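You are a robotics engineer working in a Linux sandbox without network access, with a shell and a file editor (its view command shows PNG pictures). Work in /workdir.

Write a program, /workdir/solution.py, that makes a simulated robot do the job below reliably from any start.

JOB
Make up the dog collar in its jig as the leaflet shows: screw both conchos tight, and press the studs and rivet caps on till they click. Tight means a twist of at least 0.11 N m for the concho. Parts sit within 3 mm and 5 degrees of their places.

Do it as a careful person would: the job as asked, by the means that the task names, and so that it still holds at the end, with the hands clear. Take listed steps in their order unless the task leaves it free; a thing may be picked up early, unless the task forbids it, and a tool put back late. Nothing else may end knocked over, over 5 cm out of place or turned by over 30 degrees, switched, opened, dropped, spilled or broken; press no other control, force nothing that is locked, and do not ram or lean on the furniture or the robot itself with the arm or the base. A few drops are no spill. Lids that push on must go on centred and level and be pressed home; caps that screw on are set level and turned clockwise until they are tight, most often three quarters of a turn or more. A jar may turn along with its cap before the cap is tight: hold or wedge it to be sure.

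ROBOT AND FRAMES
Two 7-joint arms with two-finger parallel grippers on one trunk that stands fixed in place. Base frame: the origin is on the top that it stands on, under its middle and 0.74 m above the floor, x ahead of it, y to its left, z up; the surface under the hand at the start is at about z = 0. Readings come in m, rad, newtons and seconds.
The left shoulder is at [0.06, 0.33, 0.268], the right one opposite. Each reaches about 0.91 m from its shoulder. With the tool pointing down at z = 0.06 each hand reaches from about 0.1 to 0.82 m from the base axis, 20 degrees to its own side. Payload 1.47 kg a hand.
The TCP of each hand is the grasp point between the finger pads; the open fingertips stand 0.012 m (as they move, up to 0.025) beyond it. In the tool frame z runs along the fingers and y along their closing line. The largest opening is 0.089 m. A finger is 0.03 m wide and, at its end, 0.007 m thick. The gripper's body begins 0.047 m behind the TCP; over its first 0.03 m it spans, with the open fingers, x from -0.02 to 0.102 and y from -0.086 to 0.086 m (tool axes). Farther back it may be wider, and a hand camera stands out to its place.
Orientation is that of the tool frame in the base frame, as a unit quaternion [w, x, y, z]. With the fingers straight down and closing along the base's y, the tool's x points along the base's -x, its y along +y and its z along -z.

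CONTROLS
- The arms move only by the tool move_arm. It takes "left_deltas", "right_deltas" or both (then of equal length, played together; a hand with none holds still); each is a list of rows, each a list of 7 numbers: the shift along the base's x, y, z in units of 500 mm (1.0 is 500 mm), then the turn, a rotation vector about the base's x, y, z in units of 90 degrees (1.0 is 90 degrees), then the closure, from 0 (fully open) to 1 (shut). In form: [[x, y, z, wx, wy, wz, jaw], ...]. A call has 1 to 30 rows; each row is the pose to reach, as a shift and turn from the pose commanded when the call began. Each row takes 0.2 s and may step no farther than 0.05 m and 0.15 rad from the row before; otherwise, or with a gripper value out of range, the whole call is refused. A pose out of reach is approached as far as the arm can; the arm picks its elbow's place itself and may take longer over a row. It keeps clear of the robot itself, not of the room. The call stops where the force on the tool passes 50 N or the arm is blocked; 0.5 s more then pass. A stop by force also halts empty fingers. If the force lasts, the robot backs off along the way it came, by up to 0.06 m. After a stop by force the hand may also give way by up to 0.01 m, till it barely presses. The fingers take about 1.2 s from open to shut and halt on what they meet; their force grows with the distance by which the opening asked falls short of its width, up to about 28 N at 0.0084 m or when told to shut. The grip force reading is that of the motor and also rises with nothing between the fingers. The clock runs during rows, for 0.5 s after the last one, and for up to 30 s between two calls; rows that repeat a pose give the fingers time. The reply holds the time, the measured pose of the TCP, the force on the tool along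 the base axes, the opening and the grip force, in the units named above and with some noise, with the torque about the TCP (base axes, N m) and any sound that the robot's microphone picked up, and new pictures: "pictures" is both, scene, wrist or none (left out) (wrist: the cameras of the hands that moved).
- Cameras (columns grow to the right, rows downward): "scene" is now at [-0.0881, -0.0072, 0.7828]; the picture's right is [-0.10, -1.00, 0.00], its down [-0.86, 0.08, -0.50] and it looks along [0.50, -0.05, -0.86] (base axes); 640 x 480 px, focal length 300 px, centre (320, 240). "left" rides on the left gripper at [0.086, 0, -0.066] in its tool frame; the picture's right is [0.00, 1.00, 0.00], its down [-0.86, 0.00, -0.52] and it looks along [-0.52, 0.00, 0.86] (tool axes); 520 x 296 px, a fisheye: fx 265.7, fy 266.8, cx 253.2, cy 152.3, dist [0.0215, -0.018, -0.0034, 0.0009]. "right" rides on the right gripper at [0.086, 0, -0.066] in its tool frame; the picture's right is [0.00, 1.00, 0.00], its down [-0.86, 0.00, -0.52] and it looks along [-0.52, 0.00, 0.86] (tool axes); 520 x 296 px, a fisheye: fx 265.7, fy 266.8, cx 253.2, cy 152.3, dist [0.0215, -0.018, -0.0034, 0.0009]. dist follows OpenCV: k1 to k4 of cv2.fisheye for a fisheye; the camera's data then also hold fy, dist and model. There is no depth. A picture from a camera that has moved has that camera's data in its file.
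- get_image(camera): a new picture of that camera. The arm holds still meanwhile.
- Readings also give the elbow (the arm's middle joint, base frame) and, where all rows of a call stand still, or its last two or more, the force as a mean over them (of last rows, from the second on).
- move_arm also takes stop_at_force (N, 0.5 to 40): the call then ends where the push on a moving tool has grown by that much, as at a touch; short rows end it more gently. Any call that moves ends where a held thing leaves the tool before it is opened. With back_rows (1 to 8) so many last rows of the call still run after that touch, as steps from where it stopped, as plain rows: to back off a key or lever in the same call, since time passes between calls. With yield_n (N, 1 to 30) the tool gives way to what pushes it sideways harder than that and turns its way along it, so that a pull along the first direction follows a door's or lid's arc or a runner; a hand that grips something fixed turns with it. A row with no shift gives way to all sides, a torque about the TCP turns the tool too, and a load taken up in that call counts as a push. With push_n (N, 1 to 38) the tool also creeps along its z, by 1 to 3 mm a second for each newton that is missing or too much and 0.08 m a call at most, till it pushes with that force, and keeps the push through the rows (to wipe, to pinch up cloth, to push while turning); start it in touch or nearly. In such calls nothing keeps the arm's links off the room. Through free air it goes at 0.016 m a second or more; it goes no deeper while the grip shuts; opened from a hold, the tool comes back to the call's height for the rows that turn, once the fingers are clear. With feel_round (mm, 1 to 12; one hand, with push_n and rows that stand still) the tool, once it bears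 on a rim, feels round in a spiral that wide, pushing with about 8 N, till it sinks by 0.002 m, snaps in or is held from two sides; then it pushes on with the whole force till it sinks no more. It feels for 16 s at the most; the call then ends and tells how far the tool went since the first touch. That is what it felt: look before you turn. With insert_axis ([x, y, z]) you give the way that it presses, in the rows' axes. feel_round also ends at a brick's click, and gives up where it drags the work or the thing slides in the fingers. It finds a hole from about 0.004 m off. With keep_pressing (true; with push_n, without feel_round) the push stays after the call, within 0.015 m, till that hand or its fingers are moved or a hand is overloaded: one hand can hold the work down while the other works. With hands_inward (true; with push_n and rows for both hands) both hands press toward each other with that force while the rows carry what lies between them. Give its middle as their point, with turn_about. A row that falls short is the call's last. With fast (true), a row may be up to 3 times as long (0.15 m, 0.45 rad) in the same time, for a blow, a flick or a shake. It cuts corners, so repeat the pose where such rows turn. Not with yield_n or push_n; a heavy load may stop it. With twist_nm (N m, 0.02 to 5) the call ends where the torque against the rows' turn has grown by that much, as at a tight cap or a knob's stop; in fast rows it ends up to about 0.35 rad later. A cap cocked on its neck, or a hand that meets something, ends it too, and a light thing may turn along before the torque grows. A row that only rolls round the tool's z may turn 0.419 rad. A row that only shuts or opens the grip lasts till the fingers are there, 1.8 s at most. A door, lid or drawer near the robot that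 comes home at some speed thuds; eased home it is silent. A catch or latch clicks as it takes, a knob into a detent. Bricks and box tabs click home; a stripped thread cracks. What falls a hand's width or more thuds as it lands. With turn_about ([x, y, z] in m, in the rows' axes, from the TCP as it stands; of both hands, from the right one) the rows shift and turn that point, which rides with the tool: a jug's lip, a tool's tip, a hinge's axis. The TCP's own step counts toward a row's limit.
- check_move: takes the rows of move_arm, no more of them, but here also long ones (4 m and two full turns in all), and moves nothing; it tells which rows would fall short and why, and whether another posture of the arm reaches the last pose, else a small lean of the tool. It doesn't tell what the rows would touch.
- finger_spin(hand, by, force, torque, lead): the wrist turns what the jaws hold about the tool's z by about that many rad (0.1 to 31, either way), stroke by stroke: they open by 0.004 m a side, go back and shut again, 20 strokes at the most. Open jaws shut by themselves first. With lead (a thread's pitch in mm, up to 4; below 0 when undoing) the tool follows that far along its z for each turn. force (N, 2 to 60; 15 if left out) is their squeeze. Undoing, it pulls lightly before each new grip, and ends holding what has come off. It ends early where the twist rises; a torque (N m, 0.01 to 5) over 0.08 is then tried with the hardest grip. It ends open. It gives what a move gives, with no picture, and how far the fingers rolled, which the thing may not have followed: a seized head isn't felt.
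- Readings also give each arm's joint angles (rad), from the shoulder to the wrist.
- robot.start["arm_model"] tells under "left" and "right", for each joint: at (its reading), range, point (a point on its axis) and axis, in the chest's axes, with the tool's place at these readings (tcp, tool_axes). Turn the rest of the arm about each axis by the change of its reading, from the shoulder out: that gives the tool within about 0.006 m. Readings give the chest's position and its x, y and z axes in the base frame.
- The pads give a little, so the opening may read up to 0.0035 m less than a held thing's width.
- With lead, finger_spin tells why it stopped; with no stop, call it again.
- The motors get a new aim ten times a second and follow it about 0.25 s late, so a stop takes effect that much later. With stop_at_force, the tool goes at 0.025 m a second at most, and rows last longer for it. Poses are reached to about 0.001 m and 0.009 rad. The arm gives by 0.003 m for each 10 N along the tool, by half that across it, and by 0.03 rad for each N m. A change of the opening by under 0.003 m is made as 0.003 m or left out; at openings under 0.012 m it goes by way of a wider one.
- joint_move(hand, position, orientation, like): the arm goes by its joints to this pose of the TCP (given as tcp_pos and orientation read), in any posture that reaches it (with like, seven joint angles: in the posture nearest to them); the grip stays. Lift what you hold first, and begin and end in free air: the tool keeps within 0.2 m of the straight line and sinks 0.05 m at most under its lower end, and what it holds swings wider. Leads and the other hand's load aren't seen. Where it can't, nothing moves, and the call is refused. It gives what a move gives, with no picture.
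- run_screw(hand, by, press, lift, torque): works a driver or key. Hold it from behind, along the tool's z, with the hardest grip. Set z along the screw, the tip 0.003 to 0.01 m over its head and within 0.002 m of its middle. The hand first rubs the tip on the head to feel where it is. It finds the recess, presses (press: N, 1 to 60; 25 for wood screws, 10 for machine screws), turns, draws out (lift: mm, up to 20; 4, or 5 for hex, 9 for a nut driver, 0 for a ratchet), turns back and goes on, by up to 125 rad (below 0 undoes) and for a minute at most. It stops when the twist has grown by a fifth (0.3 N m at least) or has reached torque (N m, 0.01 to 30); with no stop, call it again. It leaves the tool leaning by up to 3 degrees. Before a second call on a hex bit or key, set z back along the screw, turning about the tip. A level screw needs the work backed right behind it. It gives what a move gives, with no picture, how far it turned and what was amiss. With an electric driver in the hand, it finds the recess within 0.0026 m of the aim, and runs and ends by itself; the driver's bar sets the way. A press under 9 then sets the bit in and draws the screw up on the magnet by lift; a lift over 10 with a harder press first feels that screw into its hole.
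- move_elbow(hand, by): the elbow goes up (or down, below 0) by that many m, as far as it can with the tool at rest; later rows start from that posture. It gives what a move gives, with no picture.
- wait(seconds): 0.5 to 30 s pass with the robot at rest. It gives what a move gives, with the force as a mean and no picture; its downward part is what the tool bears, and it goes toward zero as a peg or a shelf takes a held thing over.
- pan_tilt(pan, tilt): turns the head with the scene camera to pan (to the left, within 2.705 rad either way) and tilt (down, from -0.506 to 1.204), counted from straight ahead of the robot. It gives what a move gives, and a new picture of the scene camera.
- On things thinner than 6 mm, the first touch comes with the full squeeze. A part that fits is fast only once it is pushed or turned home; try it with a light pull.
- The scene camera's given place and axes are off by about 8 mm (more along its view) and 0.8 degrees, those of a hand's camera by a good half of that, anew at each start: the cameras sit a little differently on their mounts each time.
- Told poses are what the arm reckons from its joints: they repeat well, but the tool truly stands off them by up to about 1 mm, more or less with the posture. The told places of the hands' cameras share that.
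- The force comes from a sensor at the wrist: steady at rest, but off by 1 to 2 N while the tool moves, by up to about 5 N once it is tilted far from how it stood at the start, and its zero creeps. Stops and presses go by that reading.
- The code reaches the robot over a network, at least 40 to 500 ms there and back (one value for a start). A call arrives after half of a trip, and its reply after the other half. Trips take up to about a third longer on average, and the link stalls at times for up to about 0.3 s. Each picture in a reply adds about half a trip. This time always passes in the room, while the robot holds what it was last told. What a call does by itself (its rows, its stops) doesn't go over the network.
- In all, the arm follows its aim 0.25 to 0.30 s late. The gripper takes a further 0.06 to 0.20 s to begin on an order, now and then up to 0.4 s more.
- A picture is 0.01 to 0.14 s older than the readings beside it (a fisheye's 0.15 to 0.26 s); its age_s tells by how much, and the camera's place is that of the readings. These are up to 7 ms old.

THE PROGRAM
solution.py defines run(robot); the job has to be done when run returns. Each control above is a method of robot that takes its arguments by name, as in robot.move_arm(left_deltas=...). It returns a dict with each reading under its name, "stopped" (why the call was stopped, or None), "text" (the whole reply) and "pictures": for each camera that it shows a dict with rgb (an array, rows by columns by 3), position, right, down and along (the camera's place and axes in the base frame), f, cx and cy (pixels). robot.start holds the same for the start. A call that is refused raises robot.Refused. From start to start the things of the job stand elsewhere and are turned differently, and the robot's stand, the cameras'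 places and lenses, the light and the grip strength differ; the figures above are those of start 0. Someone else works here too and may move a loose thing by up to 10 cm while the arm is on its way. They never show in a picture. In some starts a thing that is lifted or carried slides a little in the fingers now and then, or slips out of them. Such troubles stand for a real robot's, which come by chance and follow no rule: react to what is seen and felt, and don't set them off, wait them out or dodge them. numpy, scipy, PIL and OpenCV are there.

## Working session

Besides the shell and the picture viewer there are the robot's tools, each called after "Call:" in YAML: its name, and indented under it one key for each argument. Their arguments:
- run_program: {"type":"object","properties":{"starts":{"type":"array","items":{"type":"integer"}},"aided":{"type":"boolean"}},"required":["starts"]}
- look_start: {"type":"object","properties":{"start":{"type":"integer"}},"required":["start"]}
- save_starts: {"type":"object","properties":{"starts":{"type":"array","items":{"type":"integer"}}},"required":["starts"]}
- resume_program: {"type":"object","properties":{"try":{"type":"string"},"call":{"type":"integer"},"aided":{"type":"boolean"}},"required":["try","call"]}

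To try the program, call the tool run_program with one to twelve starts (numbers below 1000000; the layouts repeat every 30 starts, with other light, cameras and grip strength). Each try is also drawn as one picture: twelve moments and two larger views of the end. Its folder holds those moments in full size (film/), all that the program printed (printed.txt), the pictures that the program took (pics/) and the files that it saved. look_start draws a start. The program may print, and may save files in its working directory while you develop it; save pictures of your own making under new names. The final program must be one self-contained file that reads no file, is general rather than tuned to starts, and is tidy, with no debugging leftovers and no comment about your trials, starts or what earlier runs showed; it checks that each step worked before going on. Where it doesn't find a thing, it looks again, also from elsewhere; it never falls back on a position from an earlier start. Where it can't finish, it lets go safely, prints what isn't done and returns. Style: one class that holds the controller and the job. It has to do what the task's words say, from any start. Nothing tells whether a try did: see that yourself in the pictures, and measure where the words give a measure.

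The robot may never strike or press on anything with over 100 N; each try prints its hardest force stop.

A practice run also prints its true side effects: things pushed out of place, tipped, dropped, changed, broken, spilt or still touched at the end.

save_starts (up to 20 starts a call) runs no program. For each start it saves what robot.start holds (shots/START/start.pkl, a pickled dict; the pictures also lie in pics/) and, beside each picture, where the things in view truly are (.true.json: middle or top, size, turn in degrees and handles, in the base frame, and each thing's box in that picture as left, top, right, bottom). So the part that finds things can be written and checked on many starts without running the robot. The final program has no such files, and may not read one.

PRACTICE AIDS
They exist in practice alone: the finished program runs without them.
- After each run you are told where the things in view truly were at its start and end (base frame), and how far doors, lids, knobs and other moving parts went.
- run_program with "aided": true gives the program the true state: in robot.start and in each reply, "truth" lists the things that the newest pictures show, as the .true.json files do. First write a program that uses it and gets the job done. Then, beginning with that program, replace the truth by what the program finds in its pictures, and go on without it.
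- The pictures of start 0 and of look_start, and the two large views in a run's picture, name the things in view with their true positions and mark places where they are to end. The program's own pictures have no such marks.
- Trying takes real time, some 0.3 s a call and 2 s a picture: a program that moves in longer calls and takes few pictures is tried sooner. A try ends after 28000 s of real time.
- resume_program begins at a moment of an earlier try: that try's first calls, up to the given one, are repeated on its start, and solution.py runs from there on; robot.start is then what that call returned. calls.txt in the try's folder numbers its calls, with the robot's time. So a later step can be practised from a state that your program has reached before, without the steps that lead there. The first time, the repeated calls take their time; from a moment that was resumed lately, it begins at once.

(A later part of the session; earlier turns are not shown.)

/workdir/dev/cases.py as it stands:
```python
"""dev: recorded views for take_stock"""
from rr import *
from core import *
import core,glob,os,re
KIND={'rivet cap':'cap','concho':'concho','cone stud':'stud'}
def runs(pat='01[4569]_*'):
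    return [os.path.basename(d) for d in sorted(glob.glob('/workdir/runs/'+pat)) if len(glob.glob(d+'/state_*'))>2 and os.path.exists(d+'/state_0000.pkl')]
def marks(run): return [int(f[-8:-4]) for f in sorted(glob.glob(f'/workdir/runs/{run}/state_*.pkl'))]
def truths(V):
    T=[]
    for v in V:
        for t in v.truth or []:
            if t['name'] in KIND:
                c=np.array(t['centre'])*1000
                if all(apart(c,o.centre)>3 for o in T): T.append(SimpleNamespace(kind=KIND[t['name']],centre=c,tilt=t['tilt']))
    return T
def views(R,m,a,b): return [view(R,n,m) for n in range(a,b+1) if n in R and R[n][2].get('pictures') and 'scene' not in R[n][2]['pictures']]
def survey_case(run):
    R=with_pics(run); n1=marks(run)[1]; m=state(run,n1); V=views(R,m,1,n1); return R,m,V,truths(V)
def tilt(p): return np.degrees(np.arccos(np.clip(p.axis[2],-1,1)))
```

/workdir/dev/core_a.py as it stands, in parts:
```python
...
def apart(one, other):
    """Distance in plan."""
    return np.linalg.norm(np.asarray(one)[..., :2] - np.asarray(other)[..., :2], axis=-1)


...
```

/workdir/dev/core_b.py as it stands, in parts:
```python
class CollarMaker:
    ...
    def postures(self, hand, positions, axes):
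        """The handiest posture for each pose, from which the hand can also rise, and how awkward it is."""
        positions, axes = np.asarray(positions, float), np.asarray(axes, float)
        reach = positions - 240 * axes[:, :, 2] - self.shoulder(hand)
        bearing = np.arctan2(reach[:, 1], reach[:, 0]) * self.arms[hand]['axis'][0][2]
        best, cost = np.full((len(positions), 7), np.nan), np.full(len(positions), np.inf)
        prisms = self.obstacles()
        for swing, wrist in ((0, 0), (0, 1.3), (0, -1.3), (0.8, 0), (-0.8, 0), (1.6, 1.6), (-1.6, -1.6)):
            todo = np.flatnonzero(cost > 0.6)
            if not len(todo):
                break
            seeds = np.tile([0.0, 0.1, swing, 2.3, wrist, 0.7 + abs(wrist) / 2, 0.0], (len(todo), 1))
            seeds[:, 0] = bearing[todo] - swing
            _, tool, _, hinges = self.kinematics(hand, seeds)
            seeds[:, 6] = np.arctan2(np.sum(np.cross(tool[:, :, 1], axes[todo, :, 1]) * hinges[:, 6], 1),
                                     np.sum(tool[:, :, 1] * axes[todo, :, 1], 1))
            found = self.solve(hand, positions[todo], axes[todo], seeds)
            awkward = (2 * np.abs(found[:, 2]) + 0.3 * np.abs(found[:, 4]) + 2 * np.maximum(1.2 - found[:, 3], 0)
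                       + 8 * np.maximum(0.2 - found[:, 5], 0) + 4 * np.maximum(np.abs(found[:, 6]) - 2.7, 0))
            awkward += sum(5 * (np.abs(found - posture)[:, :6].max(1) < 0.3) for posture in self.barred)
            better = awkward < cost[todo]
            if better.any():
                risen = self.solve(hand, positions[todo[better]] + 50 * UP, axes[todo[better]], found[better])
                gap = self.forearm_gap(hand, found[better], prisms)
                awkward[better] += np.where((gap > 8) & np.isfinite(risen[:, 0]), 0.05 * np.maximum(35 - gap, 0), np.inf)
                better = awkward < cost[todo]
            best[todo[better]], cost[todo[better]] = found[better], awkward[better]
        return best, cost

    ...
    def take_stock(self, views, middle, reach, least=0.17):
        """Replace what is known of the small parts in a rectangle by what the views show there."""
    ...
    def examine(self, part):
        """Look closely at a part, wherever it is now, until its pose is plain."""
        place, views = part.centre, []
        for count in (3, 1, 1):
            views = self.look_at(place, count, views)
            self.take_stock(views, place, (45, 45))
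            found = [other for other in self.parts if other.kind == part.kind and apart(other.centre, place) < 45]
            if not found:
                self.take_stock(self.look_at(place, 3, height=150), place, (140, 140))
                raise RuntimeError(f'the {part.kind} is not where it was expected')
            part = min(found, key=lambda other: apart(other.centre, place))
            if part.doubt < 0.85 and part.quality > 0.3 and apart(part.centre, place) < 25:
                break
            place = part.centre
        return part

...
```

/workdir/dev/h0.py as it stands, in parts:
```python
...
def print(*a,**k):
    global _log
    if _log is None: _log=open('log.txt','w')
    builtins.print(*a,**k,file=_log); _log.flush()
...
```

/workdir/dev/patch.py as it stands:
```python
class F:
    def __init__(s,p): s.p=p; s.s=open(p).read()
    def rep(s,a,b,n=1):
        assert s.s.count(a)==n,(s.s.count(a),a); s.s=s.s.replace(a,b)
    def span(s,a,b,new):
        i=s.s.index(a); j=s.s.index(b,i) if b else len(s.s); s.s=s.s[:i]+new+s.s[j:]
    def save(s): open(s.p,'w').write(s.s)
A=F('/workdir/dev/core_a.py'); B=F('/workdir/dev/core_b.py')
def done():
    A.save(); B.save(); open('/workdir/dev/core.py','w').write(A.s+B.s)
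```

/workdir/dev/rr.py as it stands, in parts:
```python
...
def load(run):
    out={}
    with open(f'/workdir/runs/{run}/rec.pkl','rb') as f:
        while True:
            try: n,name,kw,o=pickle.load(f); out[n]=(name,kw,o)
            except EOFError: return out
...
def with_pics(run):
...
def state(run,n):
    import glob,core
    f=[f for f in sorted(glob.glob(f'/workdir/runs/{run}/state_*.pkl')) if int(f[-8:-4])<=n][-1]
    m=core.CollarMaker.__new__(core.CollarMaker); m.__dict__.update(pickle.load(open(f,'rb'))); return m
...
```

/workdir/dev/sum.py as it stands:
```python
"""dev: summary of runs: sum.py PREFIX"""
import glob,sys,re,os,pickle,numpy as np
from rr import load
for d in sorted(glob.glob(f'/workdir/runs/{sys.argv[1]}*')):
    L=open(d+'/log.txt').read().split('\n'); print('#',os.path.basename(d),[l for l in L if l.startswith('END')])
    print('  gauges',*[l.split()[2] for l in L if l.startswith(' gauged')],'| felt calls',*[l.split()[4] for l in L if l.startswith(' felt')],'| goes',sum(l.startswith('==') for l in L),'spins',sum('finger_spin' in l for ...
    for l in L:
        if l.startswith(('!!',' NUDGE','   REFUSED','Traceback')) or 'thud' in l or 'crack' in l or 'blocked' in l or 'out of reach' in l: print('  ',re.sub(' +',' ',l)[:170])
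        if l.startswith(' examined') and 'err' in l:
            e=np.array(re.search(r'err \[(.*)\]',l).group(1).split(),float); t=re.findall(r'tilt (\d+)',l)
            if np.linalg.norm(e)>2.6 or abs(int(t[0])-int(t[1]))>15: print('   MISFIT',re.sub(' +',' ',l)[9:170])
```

```bash
cd /workdir/dev; cat lg; ./py rr.py 019_start87 238-252 | cut -c1-200; ./py - <<'E'
from rr import *
from core import *
np.set_printoptions(precision=2,suppress=True,linewidth=200)
for run,a,b in [('019_start87',238,252),('019_start102',248,280)]:
    R=load(run)
    for n in range(a,b):
        if R[n][0]=='joint_move': print(n,R[n][1]['hand'],np.array(R[n][1]['position'])*1000,np.array(R[n][1]['like']),'refused' in R[n][2])
E
```

```text
#!/bin/bash
# lg run from to : compact log
sed -n "${2:-1},${3:-\$}p" /workdir/runs/$1/log.txt | grep -v '^    fit\|^ register' | sed -E "s/(left|right) joints allow a turn about the tool's z of: \[[^]]*\] \| //; s/stopped in row ([0-9]+) \((left|right) hand\): the force on the tool changed.*/FORCESTOP r\1/; s/ +/ /g; s/\[ /[/g" | cut -c1-${4:-200}
238 544.9 r move_ 2r[0. 0. 0.] {'pictures': 'wrist'} p[324. -346.5  80. ] F[0.5 -0.3 0.1] w88.8 g0.1 
239 551.6 r joint  p[330.2 -349.1 300.2] F[0.4 -0.3 0.2] w88.8 g0.0 
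240 555.5 r joint  p[330. -385.5 299.7] F[0.3 -0.1 -0.6] w88.8 g0.1 
241 joint_move REFUSED
242 559.6 r joint  p[290.7 -521.9 300.1] F[1. -1.3 -0.2] w88.8 g0.1 
243 562.1 r joint  p[324.1 -397.7  80. ] F[0.2 -0.3 0.1] w88.8 g0.1 
244 563.1 r move_ 2r[0. 0. 0.] {'pictures': 'wrist'} p[324.2 -397.9  80.2] F[0.1 -0.3 0.1] w88.8 g0.1 
245 568.0 r joint  p[323.5 -397.9  79.8] F[0.2 -0.4 0.1] w88.8 g0.0 
246 569.0 r move_ 2r[0. 0. 0.] {'pictures': 'wrist'} p[323.5 -397.9  79.8] F[0.4 -0.4 0.2] w88.8 g0.0 
247 575.4 r joint  p[328.8 -377.5  80.3] F[0.2 -0.1 -0.1] w88.8 g0.0 
248 576.4 r move_ 2r[0. 0. 0.] {'pictures': 'wrist'} p[328.9 -377.6  80.3] F[0.1 0. -0.1] w88.8 g0.0 
249 583.9 r joint  p[274.8 -366.1  74.1] F[0.1 -0.2 0. ] w88.8 g0.0 
250 584.9 r move_ 2r[0. 0. 0.] {'pictures': 'wrist'} p[274.9 -366.1  74.1] F[0.1 -0.1 0. ] w88.8 g0.0 
251 586.8 r move_ 6r[0.6  1. -10. ] p[274.5 -365.6  64.4] F[-0.1 -0.2 0. ] w34.7 g0.1 
252 588.1 r move_ 3r[0.  0. -22.] p[274.6 -365.7  42.3] F[0. -0.2 0.1] w34.7 g0.1 

239 right [ 330.   -348.82  300.  ] [-0.07 -0.73  0.    2.45 -0.    1.42 -2.69] False
240 right [ 330.   -385.25  300.  ] [ 1.38  1.39 -2.41  2.34  0.8   1.98 -2.95] False
241 right [ 267.18 -368.81   73.98] [ 1.82  1.96 -1.81  2.98  1.4   1.99 -2.89] True
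242 right [ 290.36 -521.96  300.  ] [-0.7   0.12 -0.    1.77  0.    2.11 -1.47] False
243 right [ 323.44 -397.85   80.  ] [-0.25 -0.41 -0.    2.92  0.    0.63 -0.78] False
245 right [ 323.44 -397.85   80.  ] [-0.25 -0.41  0.    2.92  0.    0.63  2.37] False
247 right [ 328.93 -377.36   80.  ] [-0.17 -0.4  -0.    2.92  0.    0.63 -2.27] False
249 right [ 274.41 -366.41   74.28] [-0.01 -0.46  0.    2.95 -0.25  0.85 -0.62] False
251 right [ 323.66 -473.12  300.  ] [-0.5  -0.62  0.    2.39  0.    1.37  1.09] False
252 right [ 300.77 -151.03  300.  ] [-0.84  1.41  2.37  2.27 -0.87  2.02  0.09] True
253 right [ 329.15 -139.17   73.41] [ 0.62 -0.17 -0.    2.73  0.    0.57  2.19] False
259 right [ 379.22 -165.94   88.  ] [ 0.47 -0.12 -0.    2.63  0.    0.63  2.05] False
261 right [ 364.22 -130.94   88.  ] [ 0.58 -0.1  -0.    2.61  0.    0.63  0.58] False
263 right [ 268.42 -136.25   88.  ] [ 0.75 -0.38  0.    2.87  0.    0.65 -0.3 ] False
265 right [ 218.5  -521.9   250.19] [-0.88 -0.82 -0.    2.64 -0.    1.32 -0.28] False
266 left [ 329.39 -130.18   83.3 ] [ 1.04  0.39 -0.    1.97  0.    0.78  0.32] False
273 left [ 260.22 -189.98   76.46] [ 1.2   0.47  0.    1.86  0.    0.81 -0.37] False
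```

```bash
cd /workdir/dev; cat > p4.py <<'E'
from patch import *
B.rep('''            better = awkward < cost[todo]
            if better.any():''','''            better = (awkward < cost[todo]) & (np.abs(found[:, 2]) < 1.7)
            if better.any():''')
B.rep('''                awkward[better] += np.where((gap > 8) & np.isfinite(risen[:, 0]), 0.05 * np.maximum(35 - gap, 0), np.inf)
                better = awkward < cost[todo]''','''                free = (gap > 8) & np.isfinite(risen[:, 0])
                awkward[better] += np.where(free, 0.05 * np.maximum(35 - gap, 0), np.inf)
                better &= awkward < cost[todo]''')
done()
E
./py p4.py; ./py sum.py 019 | cut -c1-190; grep -n "" ../runs/019_start60/log.txt | grep -A22 "examined 604" | grep -v "fit\b" | cut -c1-220
```

```text
# 019_start102 ['END 645 1342.9 142.443585599']
  gauges 0.2 0.1 0.6 0.6 0.5 0.2 0.1 0.0 0.4 0.4 | felt calls 2 2 2 2 2 2 2 2 8 2 2 2 2 2 2 | goes 25 spins 4
    REFUSED 252 joint_move it found no way there; nothing moved
   !! SETBACK 252 fasten put_on travel no clear route for the right arm
# 019_start107 ['END 626 1412.2 138.033869639']
  gauges 0.1 0.2 0.8 0.5 0.8 0.5 0.3 0.2 0.4 0.1 | felt calls 2 2 2 2 2 2 5 2 2 2 2 2 2 2 2 | goes 26 spins 4
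   !! SETBACK 225 fasten take_part take_part the concho has been moved
   !! SETBACK 239 fasten examine examine the concho is not where it was expected
# 019_start60 ['END 717 1763.0 158.214830127']
  gauges 0.2 -0.3 0.7 0.8 0.8 0.4 0.2 0.0 0.1 0.1 | felt calls 2 2 2 2 2 2 2 2 2 2 2 2 2 8 8 | goes 30 spins 4
   !! SETBACK 522 fasten examine examine the stud is not where it was expected
   MISFIT  604 <stud [ 391.4 -296.7 21.3] tilt 3 az -153 q 0.38 d 0.75> TRUE stud [ 391. -294. 19.] tilt 90 yaw 97.0 err [ 0.4 -2.7 2.3]
   !! SETBACK 606 fasten take_part take_part the stud has been moved
    NUDGE 613 <stud [ 390.8 -293.8 19.1] tilt 88 az 98 q 0.47 d 0.21>
   MISFIT  628 <stud [ 375.7 -297.9 17.9] tilt 122 az 107 q 0.32 d 0.62> TRUE stud [ 375. -296. 19.] tilt 90 yaw -174.0 err [ 0.7 -1.9 -1.1]
# 019_start68 ['END 594 1232.6 149.346252072']
  gauges 0.4 0.6 1.1 0.8 0.5 0.6 0.3 0.1 0.3 0.2 | felt calls 2 2 2 2 2 2 2 2 8 2 2 2 2 2 2 | goes 23 spins 4
# 019_start71 ['END 703 1487.3 165.227975088']
  gauges 0.1 -0.1 0.9 0.6 0.3 0.6 0.2 0.1 0.7 0.1 | felt calls 2 2 2 2 2 2 2 2 8 2 2 2 2 2 2 | goes 27 spins 4
    REFUSED 249 joint_move it found no way there; nothing moved
   !! SETBACK 249 fasten put_on travel no clear route for the right arm
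   !! SETBACK 553 fasten examine examine the stud is not where it was expected
# 019_start76 ['END 601 1307.1 132.684990333']
  gauges 0.0 0.3 0.4 0.2 0.7 0.4 0.4 0.2 0.3 0.3 | felt calls 2 2 2 2 2 2 5 2 2 2 2 2 2 2 2 | goes 23 spins 4
# 019_start87 ['END 1157 2657.8 667.262351874']
  gauges 0.3 0.3 0.9 0.9 0.5 0.9 0.5 1.3 0.2 | felt calls 2 2 2 2 2 2 2 2 2 2 2 2 2 2 | goes 41 spins 4
    REFUSED 241 joint_move it found no way there; nothing moved
   !! SETBACK 241 fasten take_part take_part travel no clear route for the right arm
   !! SETBACK 573 fasten put_on travel swing command the part slipped out of the fingers
   !! SETBACK 629 fasten take_part take_part move command the part slipped out of the fingers
   !! SETBACK 703 fasten next_part no stud is to be seen
   !! SETBACK 737 fasten examine examine the stud is not where it was expected
   !! SETBACK 749 fasten examine examine the stud is not where it was expected
   !! SETBACK 793 fasten next_part no stud is to be seen
   !! SETBACK 837 fasten next_part no stud is to be seen
   !! SETBACK 881 fasten next_part no stud is to be seen
   !! SETBACK 925 fasten next_part no stud is to be seen
   !! SETBACK 969 fasten next_part no stud is to be seen
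   !! SETBACK 1013 fasten next_part no stud is to be seen
   !! SETBACK 1057 fasten next_part no stud is to be seen
   !! SETBACK 1113 fasten examine examine the stud is not where it was expected
   !! SETBACK 1157 fasten next_part no stud is to be seen
   !! DEV ABORT
# 019_start88 ['END 667 1734.4 150.175691021']
  gauges -0.2 0.0 0.6 1.0 0.7 0.3 -0.2 0.0 -0.2 0.4 | felt calls 2 2 2 2 2 2 2 2 2 2 2 2 2 2 2 | goes 26 spins 4
214: examined 604 <stud [ 391.4 -296.7   21.3] tilt 3 az -153 q 0.38 d 0.75> TRUE stud [ 391. -294.   19.] tilt 90 yaw 97.0 err [ 0.4 -2.7  2.3]
215:!! SETBACK 606 fasten take_part take_part the stud has been moved
216:== 607 t=1518 cpu=136 fasten stud on post 10
217: examined 613 <stud [ 390.8 -293.8   19.1] tilt 88 az 98 q 0.47 d 0.21> TRUE stud [ 391. -294.   19.] tilt 90 yaw 97.0 err [-0.2  0.2  0.1]
218: NUDGE 613 <stud [ 390.8 -293.8   19.1] tilt 88 az 98 q 0.47 d 0.21>
219: nudged 622 [ 377.1 -300.6   89.5] <stud [ 380.8 -293.8   19.1] tilt 88 az 98 q 0.47 d 0.21>
220:== 622 t=1554 cpu=139 fasten stud on post 10
221: examined 628 <stud [ 375.7 -297.9   17.9] tilt 122 az 107 q 0.32 d 0.62> TRUE stud [ 375. -296.   19.] tilt 90 yaw -174.0 err [ 0.7 -1.9 -1.1]
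222: closed 634 right aim [ 374.5 -292.5   41. ] at [ 374.8 -292.2   41. ] x [-0.3, 0.95, -0.09] width 13.9 for 13.6
223: holds [-4.1  0.  23.5] [0.89, 0.0, 0.45] direct False margin 9.0
224: let go 639 at [368.1 -81.7  42.5] lean 24 <stud [362.5 -80.2  20. ] tilt 93 az 165 q 0.32 d 0.62> F [0.7, -0.9, -0.2]
225:== 640 t=1594 cpu=143 fasten stud on post 10
226: examined 646 <stud [352.8 -76.8  17.6] tilt 119 az 164 q 0.48 d 0.36> TRUE stud [353. -77.  18.] tilt 119 yaw -91.0 err [-0.2  0.2 -0.4]
227: closed 652 right aim [345.9 -74.7  40.6] at [346.1 -74.6  40.6] x [-0.95, 0.27, -0.17] width 13.6 for 13.6
228: holds [-3.4  0.  24. ] [0.95, 0.0, 0.33] direct False margin 9.0
229: let go 657 at [331.1 -47.7  42.2] lean 20 <stud [326.1 -47.6  20. ] tilt 89 az 180 q 0.48 d 0.36> F [0.4, -1.0, 0.2]
230:== 658 t=1635 cpu=148 fasten stud on post 10
231: examined 664 <stud [326.  -47.2  18.8] tilt 90 az 179 q 0.48 d 0.28> TRUE stud [326. -48.  19.] tilt 90 yaw -90.0 err [ 0.   0.8 -0.2]
232: closed 670 right aim [319.6 -47.3  39.7] at [319.9 -47.5  40. ] x [-1.0, 0.01, 0.0] width 13.6 for 13.6
233: holds [-6.   0.  21.2] [1.0, 0.0, -0.0] direct False margin 9.0
234: let go 676 at [350.4 -75.4  36.7] lean 68 <stud [338.2 -63.1  20. ] tilt 22 az 135 q 0.48 d 0.28> F [0.9, -1.3, 0.3]
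235:== 677 t=1678 cpu=153 fasten stud on post 10
236: examined 687 <stud [341.6 -65.7  21. ] tilt 0 az 16 q 0.25 d 0.08> TRUE stud [341. -66.  21.] tilt 0 yaw -161.0 err [0.6 0.3 0. ]
```

```bash
cd /workdir/dev; cat > p5.py <<'E'
from patch import *
B.rep("if part.doubt < 0.85 and part.quality > 0.3","if part.doubt < 0.72 and part.quality > 0.3")
done()
E
./py p5.py; cat > exa.py <<'E'
"""dev: examine cases offline: exa.py module runs"""
from cases import *
import importlib,time
mod=importlib.import_module(sys.argv[1])
for run in sys.argv[2:]:
    R=with_pics(run); out=[]; t0=time.process_time()
    for l in open(f'/workdir/runs/{run}/log.txt'):
        if l.startswith('=='): a=int(l.split()[1])
        if l.startswith(' examined') and 'TRUE' in l:
            b=int(l.split()[1]); m=state(run,a); m.__class__=mod.CollarMaker; m.grip=None
            if b-a>16: continue
            V=views(R,m,a+1,b)[:3]; P=np.array(re.search(r'TRUE \w+ \[(.*?)\]',l).group(1).split(),float); tt=float(re.search(r'TRUE.*tilt (\d+)',l).group(1)); kind=l.split('TRUE ')[1].split()[0]
            m.take_stock(V,P,(45,45)); ps=[p for p in m.parts if apart(p.centre,P)<45]; T=truths(V)
            gh=[f'GHOST {p.kind} q{p.quality:.2f} {p.centre}' for p in ps if min(apart(p.centre,t.centre) for t in T)>5]
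            p=min(ps,key=lambda p:apart(p.centre,P),default=None)
            if p is None: out.append(f'{b} NONE'); continue
            e=np.linalg.norm(p.centre-P)
            out.append(f'{b}:{e:.1f}'+(f' BAD {p.kind} {tilt(p):.0f}/{tt:.0f} q{p.quality:.2f} d{p.doubt:.2f}' if e>2 or abs(tilt(p)-tt)>15 or p.kind!=kind else '')+' '.join(['']+gh))
    print(run,f'{time.process_time()-t0:.0f}s',*out,flush=True)
E
(./py exa.py core 019_start60 019_start107 019_start71 019_start68 > /tmp/e_a.txt 2>&1 &) ; ./py exa.py core 019_start88 019_start87 019_start102 016_start89 > /tmp/e_b.txt 2>&1; sleep 30; cat /tmp/e_a.txt /tmp/e_b.txt
```

```text
019_start60 21s 86:0.4 117:0.2 168:0.4 220:0.6 238:0.6 290:0.7 310:0.5 339:1.1 363:0.6 393:0.4 411:1.4 435:0.5 466:0.4 485:0.8 528:0.2 546:0.5 565:0.9 604:0.3 613:0.3 628:0.6 646:0.5 664:0.8 687:0.7
019_start107 21s 86:1.1 118:1.1 168:1.3 221:0.7 245:0.2 295:1.2 315:1.7 345:0.6 364:0.9 394:1.2 412:1.7 431:0.9 461:0.5 480:1.5 512:1.6 533:1.3 560:1.9 580:1.0 600:0.4
019_start71 21s 87:0.5 105:0.7 137:0.2 188:0.4 240:0.3 261:0.7 318:0.9 336:0.6 356:0.2 388:0.6 408:0.5 441:0.2 460:0.3 496:1.1 515:0.5 561:5.4 BAD stud 33/90 q0.27 d0.67 581:0.7 658:0.3 677:0.1
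019_start68 20s 86:0.7 118:0.1 169:0.4 219:0.4 275:0.5 295:0.3 325:0.7 345:1.1 375:0.7 398:0.7 428:0.3 448:0.6 480:0.5 500:0.6 531:0.7 549:0.7 569:0.6
019_start88 24s 86:0.3 117:0.1 171:0.7 223:0.8 243:1.0 262:0.2 313:0.5 332:0.1 361:0.4 386:0.2 419:0.8 437:1.0 461:0.5 493:0.5 516:0.4 549:0.4 568:0.2 601:0.4 619:0.6 640:0.9
019_start87 30s 86:0.5 119:0.4 139:0.8 188:0.9 238:0.2 248:0.6 267:1.4 286:0.9 336:0.8 356:1.1 386:1.1 406:1.0 439:0.7 461:0.6 492:0.4 511:0.8 543:0.7 564:1.0 582:1.0 601:0.7 621:0.8 636:0.4
019_start102 20s 90:0.6 110:0.9 140:0.5 191:0.9 243:1.0 264:0.6 321:0.7 340:1.5 371:1.4 390:1.2 421:1.0 439:1.3 462:0.8 494:0.5 517:0.9 546:1.0 564:0.5 597:0.6 616:0.7
016_start89 37s 86:0.7 115:0.5 165:0.8 183:1.0 231:0.5 251:1.6 270:0.4 315:0.6 335:1.1 364:1.0 382:1.0 404:0.6 433:1.0 442:0.5 461:0.6 481:0.8 501:0.8 529:1.0 548:0.5 575:0.8 594:0.7 612:0.6 631:1.1 705:0.7
```

```bash
cd /workdir; cat solution.py; cat dev/cfg.json; pgrep -af python | head; dev/py -c "import core; print('ok')"
```

```text
import sys; sys.path.insert(0,'/workdir/dev')
from wrap import run
{"bad":14,"time":3000}
ok
```

Call:
run_program:
  starts: [147,121,122,123,124,125,126,127,130,133,134,135]
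  aided: true

```text
start 147: the simulator could not run this start; take another

start 121: the simulator could not run this start; take another

start 122: the program ran to its end; ended at 2192 s after 757 calls; force stops 0; side effects: none; picture: runs/020_start122/film.png
truly, at the start (base frame, m): tan face strap middle [0.363, -0.055, 0.024], turned -90.0 degrees; brass collar plate middle [0.288, 0.02, 0.022], turned -90.0 degrees; red rosette middle [0.288, -0.155, 0.023], turned -90.0 degrees; red rosette middle [0.288, -0.215, 0.023], turned -90.0 degrees; lead ring tab middle [0.361, 0.207, 0.036], turned -90.0 degrees; rivet cap middle [0.411, -0.046, 0.006], turned -87.0 degrees; rivet cap middle [0.413, 0.017, 0.006], turned -143.0 degrees; concho middle [0.409, -0.166, 0.012], turned -92.0 degrees; concho middle [0.27, -0.368, 0.019], turned -93.0 degrees; cone stud middle [0.213, 0.267, 0.019], turned -79.0 degrees; cone stud middle [0.288, 0.19, 0.021], turned 90.0 degrees; cone stud middle [0.429, 0.188, 0.007], turned -36.0 degrees; cone stud middle [0.422, -0.273, 0.006], turned -3.0 degrees; cone stud middle [0.394, -0.397, 0.007], turned -22.0 degrees; cone stud middle [0.267, -0.331, 0.019], turned 25.0 degrees; collar leaflet middle [0.572, 0.034, 0.133], turned -89.0 degrees
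truly, at the end (base frame, m): tan face strap middle [0.209, -0.044, 0.018], turned -90.0 degrees; brass collar plate middle [0.209, -0.042, 0.021], turned -90.0 degrees; red rosette middle [0.209, 0.053, 0.021], turned -90.0 degrees; red rosette middle [0.209, -0.139, 0.021], turned -90.0 degrees; lead ring tab middle [0.209, 0.132, 0.034], turned -90.0 degrees; rivet cap middle [0.21, -0.019, 0.028], turned -176.0 degrees; rivet cap middle [0.21, -0.067, 0.028], turned 130.0 degrees; concho middle [0.21, 0.053, 0.029], turned -46.0 degrees; concho middle [0.21, -0.139, 0.029], turned 107.0 degrees; cone stud middle [0.209, 0.091, 0.029], turned 15.0 degrees; cone stud middle [0.209, 0.123, 0.033], turned -48.0 degrees; cone stud middle [0.21, 0.015, 0.029], turned -74.0 degrees; cone stud middle [0.21, -0.177, 0.029], turned -33.0 degrees; cone stud middle [0.21, -0.209, 0.029], turned 91.0 degrees; cone stud middle [0.21, -0.101, 0.029], turned 138.0 degrees; clamp bolt middle [0.205, -0.624, 0.03], turned -36.0 degrees
Setback: the fingers met something on their way down.
Setback: no clear route for the right arm.
Setback: the concho is not where it was expected.
Setback: no clear route for the right arm.
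Setback: no clear route for the left arm.
Setback: no clear route for the left arm.
Setback: no clear route for the left arm.
Setback: no clear route for the right arm.
Setback: no clear route for the right arm.
The collar is made up.

start 123: the simulator could not run this start; take another

start 124: the simulator could not run this start; take another

start 125: the program ran to its end; ended at 1400 s after 593 calls; force stops 0; side effects: none; picture: runs/020_start125/film.png
truly, at the start (base frame, m): tan face strap middle [0.413, -0.005, 0.024], turned -90.0 degrees; brass collar plate middle [0.338, 0.07, 0.022], turned -90.0 degrees; red rosette middle [0.338, -0.105, 0.023], turned -90.0 degrees; red rosette middle [0.338, -0.165, 0.023], turned -90.0 degrees; lead ring tab middle [0.411, 0.257, 0.036], turned -90.0 degrees; rivet cap middle [0.474, -0.088, 0.006], turned 31.0 degrees; rivet cap middle [0.344, 0.252, 0.018], turned -39.0 degrees; concho middle [0.472, 0.065, 0.007], turned 29.0 degrees; concho middle [0.405, -0.258, 0.019], turned 166.0 degrees; cone stud middle [0.425, 0.31, 0.019], turned 55.0 degrees; cone stud middle [0.371, 0.22, 0.019], turned -71.0 degrees; cone stud middle [0.469, 0.224, 0.007], turned -108.0 degrees; cone stud middle [0.338, -0.351, 0.007], turned -98.0 degrees; cone stud middle [0.382, -0.359, 0.007], turned -175.0 degrees; cone stud middle [0.463, -0.211, 0.007], turned -73.0 degrees; collar leaflet middle [0.59, -0.012, 0.133], turned -91.0 degrees
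truly, at the end (base frame, m): tan face strap middle [0.26, 0.007, 0.018], turned -90.0 degrees; brass collar plate middle [0.259, 0.007, 0.021], turned -90.0 degrees; red rosette middle [0.26, 0.103, 0.021], turned -90.0 degrees; red rosette middle [0.26, -0.088, 0.021], turned -90.0 degrees; lead ring tab middle [0.26, 0.182, 0.034], turned -89.0 degrees; rivet cap middle [0.26, -0.017, 0.028], turned 39.0 degrees; rivet cap middle [0.26, 0.031, 0.028], turned -106.0 degrees; concho middle [0.26, 0.103, 0.029], turned -58.0 degrees; concho middle [0.26, -0.089, 0.029], turned -126.0 degrees; cone stud middle [0.26, 0.065, 0.029], turned -150.0 degrees; cone stud middle [0.26, 0.173, 0.033], turned 133.0 degrees; cone stud middle [0.26, 0.141, 0.029], turned -178.0 degrees; cone stud middle [0.26, -0.127, 0.029], turned 137.0 degrees; cone stud middle [0.26, -0.159, 0.029], turned 63.0 degrees; cone stud middle [0.26, -0.051, 0.029], turned 42.0 degrees; clamp bolt middle [0.255, -0.574, 0.03], turned -36.0 degrees
The collar is made up.

start 126: the simulator could not run this start; take another

start 127: the program did not end by itself; ended at 91 s after 46 calls; force stops 0; side effects: none; picture: runs/020_start127/film.png
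truly, at the start (base frame, m): tan face strap middle [0.363, -0.105, 0.024], turned -90.0 degrees; brass collar plate middle [0.288, -0.03, 0.022], turned -90.0 degrees; red rosette middle [0.288, -0.205, 0.023], turned -90.0 degrees; red rosette middle [0.288, -0.265, 0.023], turned -90.0 degrees; lead ring tab middle [0.361, 0.157, 0.036], turned -90.0 degrees; rivet cap middle [0.405, 0.152, 0.006], turned 18.0 degrees; rivet cap middle [0.46, -0.213, 0.006], turned 75.0 degrees; concho middle [0.423, 0.042, 0.007], turned -137.0 degrees; concho middle [0.351, -0.392, 0.019], turned 37.0 degrees; cone stud middle [0.277, 0.241, 0.007], turned 159.0 degrees; cone stud middle [0.437, -0.159, 0.007], turned 39.0 degrees; cone stud middle [0.429, -0.069, 0.007], turned 159.0 degrees; cone stud middle [0.248, -0.452, 0.007], turned -179.0 degrees; cone stud middle [0.337, -0.453, 0.009], turned -97.0 degrees; cone stud middle [0.38, -0.334, 0.019], turned -155.0 degrees; collar leaflet middle [0.586, -0.009, 0.133], turned -89.0 degrees
truly, at the end (base frame, m): tan face strap middle [0.363, -0.105, 0.024], turned -90.0 degrees; brass collar plate middle [0.288, -0.03, 0.022], turned -90.0 degrees; red rosette middle [0.288, -0.205, 0.023], turned -90.0 degrees; red rosette middle [0.288, -0.265, 0.023], turned -90.0 degrees; lead ring tab middle [0.361, 0.157, 0.036], turned -90.0 degrees; rivet cap middle [0.405, 0.152, 0.006], turned 18.0 degrees; concho middle [0.423, 0.042, 0.007], turned -137.0 degrees; concho middle [0.351, -0.392, 0.019], turned 37.0 degrees; cone stud middle [0.277, 0.241, 0.007], turned 159.0 degrees; cone stud middle [0.437, -0.159, 0.007], turned 39.0 degrees; cone stud middle [0.429, -0.069, 0.007], turned 159.0 degrees; cone stud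 middle [0.248, -0.452, 0.007], turned -179.0 degrees; cone stud middle [0.337, -0.453, 0.009], turned -97.0 degrees; cone stud middle [0.38, -0.334, 0.019], turned -155.0 degrees; cream sewing spool middle [0.32, -0.53, 0.022], turned -90.0 degrees; red sewing spool middle [0.25, -0.53, 0.022], turned -90.0 degrees

start 130: the simulator could not run this start; take another

start 133: the simulator could not run this start; take another

start 134: the simulator could not run this start; take another

start 135: the simulator could not run this start; take another
```

```bash
cd /workdir; ls runs | grep 020; for d in runs/020*; do echo "$d: $(ls $d | head -12 | tr '\n' ' ')"; tail -n 2 $d/log.txt | cut -c1-150; done; cat runs/020_start127/printed.txt | tail; free -m; df -h /workdir /tmp | cat; du -sh runs; cat /sys/fs/cgroup/memory.max /sys/fs/cgroup/memory.peak /sys/fs/cgroup/memory.events 2>/dev/null
```

```text
020_start121
020_start122
020_start123
020_start124
020_start125
020_start126
020_start127
020_start130
020_start133
020_start134
020_start135
020_start147
runs/020_start121: core_used.txt log.txt pics printed.txt rec.pkl solution.py state_0000.pkl 
    mount q 1.28 [279.8 -55.2   0. ] [0. 0. 0.]
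    fit bright 20 q 1.22 moved [ 1.4 -0.3  0. ] [0.1 0.  0. ]
runs/020_start122: calls.txt core_used.txt film film.png log.txt pics printed.txt rec.pkl solution.py state_0000.pkl state_0046.pkl state_0065.pkl 
 pressed 755 True covered True  [0.9 0.1 4. ] [1.4 1.1 8.4] [ 0.5  0.6 12.4] [ 0.3  0.5 16. ] [ 0.5  0.8 20.8]
END 757 2192.0 290.721172418
runs/020_start123: core_used.txt log.txt pics printed.txt rec.pkl solution.py state_0000.pkl 
    mount q 1.28 [280.  -55.4   0. ] [0. 0. 0.]
    fit bright 20 q 1.11 moved [-3.2  3.2  0. ] [-0.2  0.   0. ]
runs/020_start124: core_used.txt log.txt pics printed.txt rec.pkl solution.py state_0000.pkl 
    mount q 1.21 [330.2  -4.8   0. ] [0.1 0.  0. ]
    fit bright 20 q 1.16 moved [ 1.9 -4.7  0. ] [-1.2  0.   0. ]
runs/020_start125: calls.txt core_used.txt film film.png log.txt pics printed.txt rec.pkl solution.py state_0000.pkl state_0046.pkl state_0065.pkl 
 pressed 591 True covered True  [0.1 0.6 4.5] [-0.2  0.1  8.5] [-0.1  1.2 14.4] [-0.4  1.5 17.5] [-0.1  1.3 20.8] [ 0.2  0.7 23.9] [-0.2  1.   3.1]
END 593 1400.4 201.626293744
runs/020_start126: core_used.txt log.txt pics printed.txt rec.pkl solution.py state_0000.pkl 
    mount q 1.27 [330.3  -5.    0. ] [-0.  0.  0.]
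    mount q 1.30 [329.6  -4.8   0. ] [0.1 0.  0. ]
runs/020_start127: calls.txt core_used.txt film film.png log.txt pics printed.txt rec.pkl solution.py state_0000.pkl 
    mount q 1.22 [ 280.2 -105.4    0. ] [-0.  0.  0.]
    fit bright 20 q 1.06 moved [ 8.2 -1.3  0. ] [-0.5  0.   0. ]
runs/020_start130: core_used.txt log.txt pics printed.txt rec.pkl solution.py state_0000.pkl 
    mount q 1.25 [ 330.5 -105.1    0. ] [0. 0. 0.]
    mount q 1.20 [ 329.5 -105.3    0. ] [-0.  0.  0.]
runs/020_start133: core_used.txt log.txt pics printed.txt rec.pkl solution.py state_0000.pkl 
    mount q 1.28 [ 279.9 -105.3    0. ] [-0.1  0.   0. ]
    fit bright 20 q 1.10 moved [-0.  -2.1  0. ] [-0.1  0.   0. ]
runs/020_start134: core_used.txt log.txt pics printed.txt rec.pkl solution.py state_0000.pkl 
    mount q 1.14 [329.3  -3.9   0. ] [0.2 0.  0. ]
    mount q 1.26 [330.   -5.2   0. ] [0. 0. 0.]
runs/020_start135: core_used.txt log.txt pics printed.txt rec.pkl solution.py state_0000.pkl 
    mount q 1.26 [280.5 -54.7   0. ] [0.3 0.  0. ]
    mount q 1.20 [280.2 -55.3   0. ] [-0.  0.  0.]
runs/020_start147: core_used.txt log.txt pics printed.txt rec.pkl solution.py state_0000.pkl 
    mount q 1.26 [330.4  -4.7   0. ] [-0.  0.  0.]
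    fit bright 20 q 1.09 moved [-2.1 -3.3  0. ] [0.3 0.  0. ]
               total        used        free      shared  buff/cache   available
Mem:            3984         309        3737          13         124        3675
Swap:              0           0           0
Filesystem      Size  Used Avail Use% Mounted on
/dev/vda        252G  3.2G   78G   4% /
/dev/vda        252G  3.2G   78G   4% /
1.6G	runs
```

```bash
cd /workdir/dev; ./py replay.py 020_start127 0 46 2>&1 | tail -22 | cut -c1-150
```

```text
== 0 t=0 cpu=0 survey
    mount q 1.25 [ 280.5 -104.6    0. ] [0.1 0.  0. ]
    mount q 1.22 [ 280.2 -105.4    0. ] [-0.  0.  0.]
    fit bright 20 q 1.06 moved [ 8.2 -1.3  0. ] [-0.5  0.   0. ]
 board [ 280.2 -105.4    0. ] [-0.  0.  0.] leaflet [511.4 -10.7   0. ] [  0.9   0.  -59. ] mounts [-0.3  1.7 -8.  -0.1  0.1 -0.1] [-1.7 -0.1  1.  -0.
   <stud [ 380.3 -334.5   18.8] tilt 90 az -155 q 0.53 d 0.25>
   <stud [429.6 -68.5   6.8] tilt 90 az 160 q 0.46 d 0.47>
   <stud [ 436.7 -159.     7.1] tilt 88 az 38 q 0.44 d 0.52>
   <stud [277.  241.6   6.8] tilt 90 az 158 q 0.36 d 0.26>
   <cap [ 459.8 -212.5    6. ] tilt 0 az -6 q 0.49 d 0.87>
   <stud [ 337.  -452.8    9.2] tilt 2 az 80 q 0.23 d 0.58>
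   <concho [ 351.1 -392.5   19. ] tilt 0 az 103 q 0.60 d 0.64>
   <cap [405.3 152.4   6. ] tilt 0 az 141 q 0.24 d 0.71>
   <concho [423.2  42.6   7.4] tilt 2 az -136 q 0.69 d 0.50>
   <stud [ 251.5 -451.5   11.3] tilt 41 az 9 q 0.32 d 0.33>
   <spool [ 179.6 -530.3   22.1] tilt 0 az 35 q 1.29 d 0.00>
   <spool [ 250.1 -530.3   22. ] tilt 0 az 85 q 1.16 d 0.00>
   <spool [ 320.3 -530.3   22.2] tilt 1 az 140 q 1.06 d 0.00>
== 46 t=91 cpu=79 lay strap
cpu 79.255376679 MB 468.50390625
```

```bash
cd /workdir; dmesg 2>/dev/null | tail -15 | cut -c1-220; uptime; for d in runs/020*; do echo "$d start $(stat -c %y $d/core_used.txt | cut -c12-19) pic21 $(stat -c %y $(ls $d/pics/*.png | sort -V | sed -n 24p) | cut -c12-19) rec $(stat -c %y $d/rec.pkl | cut -c12-19) log $(stat -c %y $d/log.txt | cut -c12-19) state46 $(stat -c %y $d/state_0046.pkl 2>/dev/null| cut -c12-19) printed $(stat -c %y $d/printed.txt | cut -c12-19) $(grep -m1 '^== 4' $d/log.txt)"; done; cat runs/020_start121/printed.txt; tail -3 runs/020_start127/calls.txt | cut -c1-200
```

```text
 05:15:44 up 12:32,  0 users,  load average: 0.62, 0.25, 0.52
runs/020_start121 start 04:09:39 pic21 00:00:00 rec 04:11:10 log 04:11:19 state46  printed 04:09:38 
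runs/020_start122 start 04:10:01 pic21 00:00:00 rec 05:10:39 log 05:10:39 state46 04:21:42 printed 05:10:39 == 46 t=116 cpu=122 lay strap
runs/020_start123 start 04:09:40 pic21 00:00:00 rec 04:11:17 log 04:11:40 state46  printed 04:09:39 
runs/020_start124 start 04:09:39 pic21 00:00:00 rec 04:11:17 log 04:11:40 state46  printed 04:09:39 
runs/020_start125 start 04:10:01 pic21 00:00:00 rec 04:54:31 log 04:54:31 state46 04:21:41 printed 04:54:31 == 46 t=104 cpu=120 lay strap
runs/020_start126 start 04:10:01 pic21 00:00:00 rec 04:11:37 log 04:13:52 state46  printed 04:10:00 
runs/020_start127 start 04:09:50 pic21 00:00:00 rec 04:11:23 log 04:11:57 state46  printed 04:09:50 
runs/020_start130 start 04:09:49 pic21 00:00:00 rec 04:11:38 log 04:13:54 state46  printed 04:09:49 
runs/020_start133 start 04:09:40 pic21 00:00:00 rec 04:11:12 log 04:11:23 state46  printed 04:09:39 
runs/020_start134 start 04:09:50 pic21 00:00:00 rec 04:11:33 log 04:13:47 state46  printed 04:09:50 
runs/020_start135 start 04:10:00 pic21 00:00:00 rec 04:11:35 log 04:13:46 state46  printed 04:09:59 
runs/020_start147 start 04:09:50 pic21 00:00:00 rec 04:11:24 log 04:12:00 state46  printed 04:09:49 
44 85.5 s move_arm
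45 90.0 s joint_move
46 91.2 s move_arm
```

```bash
cd /workdir/dev; ./py sum.py 020_start122 | cut -c1-170; ./py sum.py 020_start125 | cut -c1-170; ./lg 020_start122 1 400 190 | grep -B3 -A2 SETBACK | head -70
```

```text
# 020_start122 ['END 757 2192.0 290.721172418']
  gauges 0.0 0.8 1.0 0.9 0.3 0.5 0.5 0.1 0.2 0.8 | felt calls 2 2 2 2 2 2 2 2 2 2 2 2 2 2 2 | goes 32 spins 4
    . 177 move_arm [ 278.2 -372.2 65.4] [-0.4, 0.1, -0.1] right hand out of reach, approached as far as the arm can: row 1 (row 1: the arm would meet the robot's body; sh
    . 178 move_arm [ 278.2 -372.2 65.3] [-0.3, 0.1, -0.3] right hand out of reach, approached as far as the arm can: row 2 (row 2: the arm would meet the robot's body; sh
   !! SETBACK 178 fasten take_part take_part close_on close_on the fingers met something on their way down
    REFUSED 190 joint_move it found no way there; nothing moved
   !! SETBACK 190 fasten take_part take_part travel no clear route for the right arm
   !! SETBACK 203 fasten examine examine the concho is not where it was expected
    NUDGE 261 <concho [ 270.2 -367.8 19.3] tilt 1 az 72 q 0.80 d 0.38>
    REFUSED 279 joint_move it found no way there; nothing moved
   !! SETBACK 279 fasten take_part take_part travel no clear route for the right arm
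    REFUSED 295 joint_move it found no way there; nothing moved
    REFUSED 296 joint_move it found no way there; nothing moved
   !! SETBACK 296 fasten put_on travel no clear route for the left arm
    REFUSED 298 joint_move it found no way there; nothing moved
    REFUSED 299 joint_move it found no way there; nothing moved
    REFUSED 300 joint_move it found no way there; nothing moved
    REFUSED 301 joint_move it found no way there; nothing moved
    REFUSED 302 joint_move it found no way there; nothing moved
    REFUSED 303 joint_move it found no way there; nothing moved
    REFUSED 326 joint_move it found no way there; nothing moved
    REFUSED 329 joint_move it found no way there; nothing moved
   !! SETBACK 329 fasten put_on travel no clear route for the right arm
   !! SETBACK 348 fasten put_on travel no clear route for the right arm
    REFUSED 472 joint_move it found no way there; nothing moved
# 020_start125 ['END 593 1400.4 201.626293744']
  gauges 0.3 0.3 0.9 0.8 0.6 0.4 0.4 0.1 0.2 0.2 | felt calls 2 2 2 2 2 2 2 2 2 2 2 2 2 2 2 | goes 23 spins 4
 . 177 move_arm [278.2 -372.2 65.4] [-0.4, 0.1, -0.1] right hand out of reach, approached as far as the arm can: row 1 (row 1: the arm would meet the robot's body; short by 0.014 m and 0.0 r
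 . 178 move_arm [278.2 -372.2 65.3] [-0.3, 0.1, -0.3] right hand out of reach, approached as far as the arm can: row 2 (row 2: the arm would meet the robot's body; short by 0.006 m and 0.0 r
 closed 178 right aim [278.1 -372. 38.4] at [278.2 -372.2 65.3] x [0.88, -0.48, 0.0] width 34.0 for 25.0
!! SETBACK 178 fasten take_part take_part close_on close_on the fingers met something on their way down
== 179 t=439 cpu=139 fasten concho on post 3
 examined 187 <concho [269.9 -367.8 19.1] tilt 0 az -33 q 0.78 d 0.29> TRUE concho [270. -368. 19.] tilt 0 yaw -93.0 err [-0.1 0.2 0.1]
 REFUSED 190 joint_move it found no way there; nothing moved
!! SETBACK 190 fasten take_part take_part travel no clear route for the right arm
== 190 t=478 cpu=147 fasten concho on post 3
!! SETBACK 203 fasten examine examine the concho is not where it was expected
== 203 t=516 cpu=151 fasten concho on post 3
 examined 209 <concho [457.4 -222.2 7.4] tilt 2 az -5 q 0.86 d 0.34> TRUE concho [458. -222. 7.] tilt 0 yaw 17.0 err [-0.6 -0.2 0.4]
--
== 268 t=785 cpu=164 fasten concho on post 8
 examined 276 <concho [269.8 -368.1 19.1] tilt 1 az 99 q 0.82 d 0.35> TRUE concho [270. -368. 19.] tilt 0 yaw -93.0 err [-0.2 -0.1 0.1]
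 REFUSED 279 joint_move it found no way there; nothing moved
!! SETBACK 279 fasten take_part take_part travel no clear route for the right arm
== 279 t=822 cpu=172 fasten concho on post 8
 examined 286 <concho [269.6 -368.1 19. ] tilt 0 az -103 q 0.76 d 0.33> TRUE concho [270. -368. 19.] tilt 0 yaw -93.0 err [-0.4 -0.1 0. ]
--
 holds [-9.3 0. 19.5] [0.0, 0.0, -1.0] direct True margin 9.0
 REFUSED 295 joint_move it found no way there; nothing moved
 REFUSED 296 joint_move it found no way there; nothing moved
!! SETBACK 296 fasten put_on travel no clear route for the left arm
 REFUSED 298 joint_move it found no way there; nothing moved
 REFUSED 299 joint_move it found no way there; nothing moved
--
 holds [0. 0. 18.7] [0.0, 0.0, -1.0] direct True margin 9.0
 REFUSED 326 joint_move it found no way there; nothing moved
 REFUSED 329 joint_move it found no way there; nothing moved
!! SETBACK 329 fasten put_on travel no clear route for the right arm
 let go 333 at [267. -95.1 38.4] lean -0 <concho [267.1 -95.1 20. ] tilt 0 az -180 q 0.87 d 0.37> F [0.1, -0.2, -0.5]
== 335 t=966 cpu=194 fasten concho on post 8
 examined 341 <concho [267.1 -95.3 19. ] tilt 0 az -176 q 0.80 d 0.27> TRUE concho [267. -95. 19.] tilt 0 yaw 165.0 err [0.1 -0.3 0. ]
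 closed 347 right aim [267.4 -95.5 38.3] at [267.9 -95.5 38.6] x [0.94, 0.33, 0.0] width 24.8 for 25.0
 holds [-0.5 0. 19.6] [0.0, 0.0, -1.0] direct True margin 9.0
!! SETBACK 348 fasten put_on travel no clear route for the right arm
 let go 353 at [268.2 -94.6 38.7] lean -0 <concho [267.6 -94.5 20. ] tilt 0 az -7 q 0.80 d 0.27> F [-0.1, -0.3, -0.6]
== 355 t=1016 cpu=201 fasten concho on post 8
```

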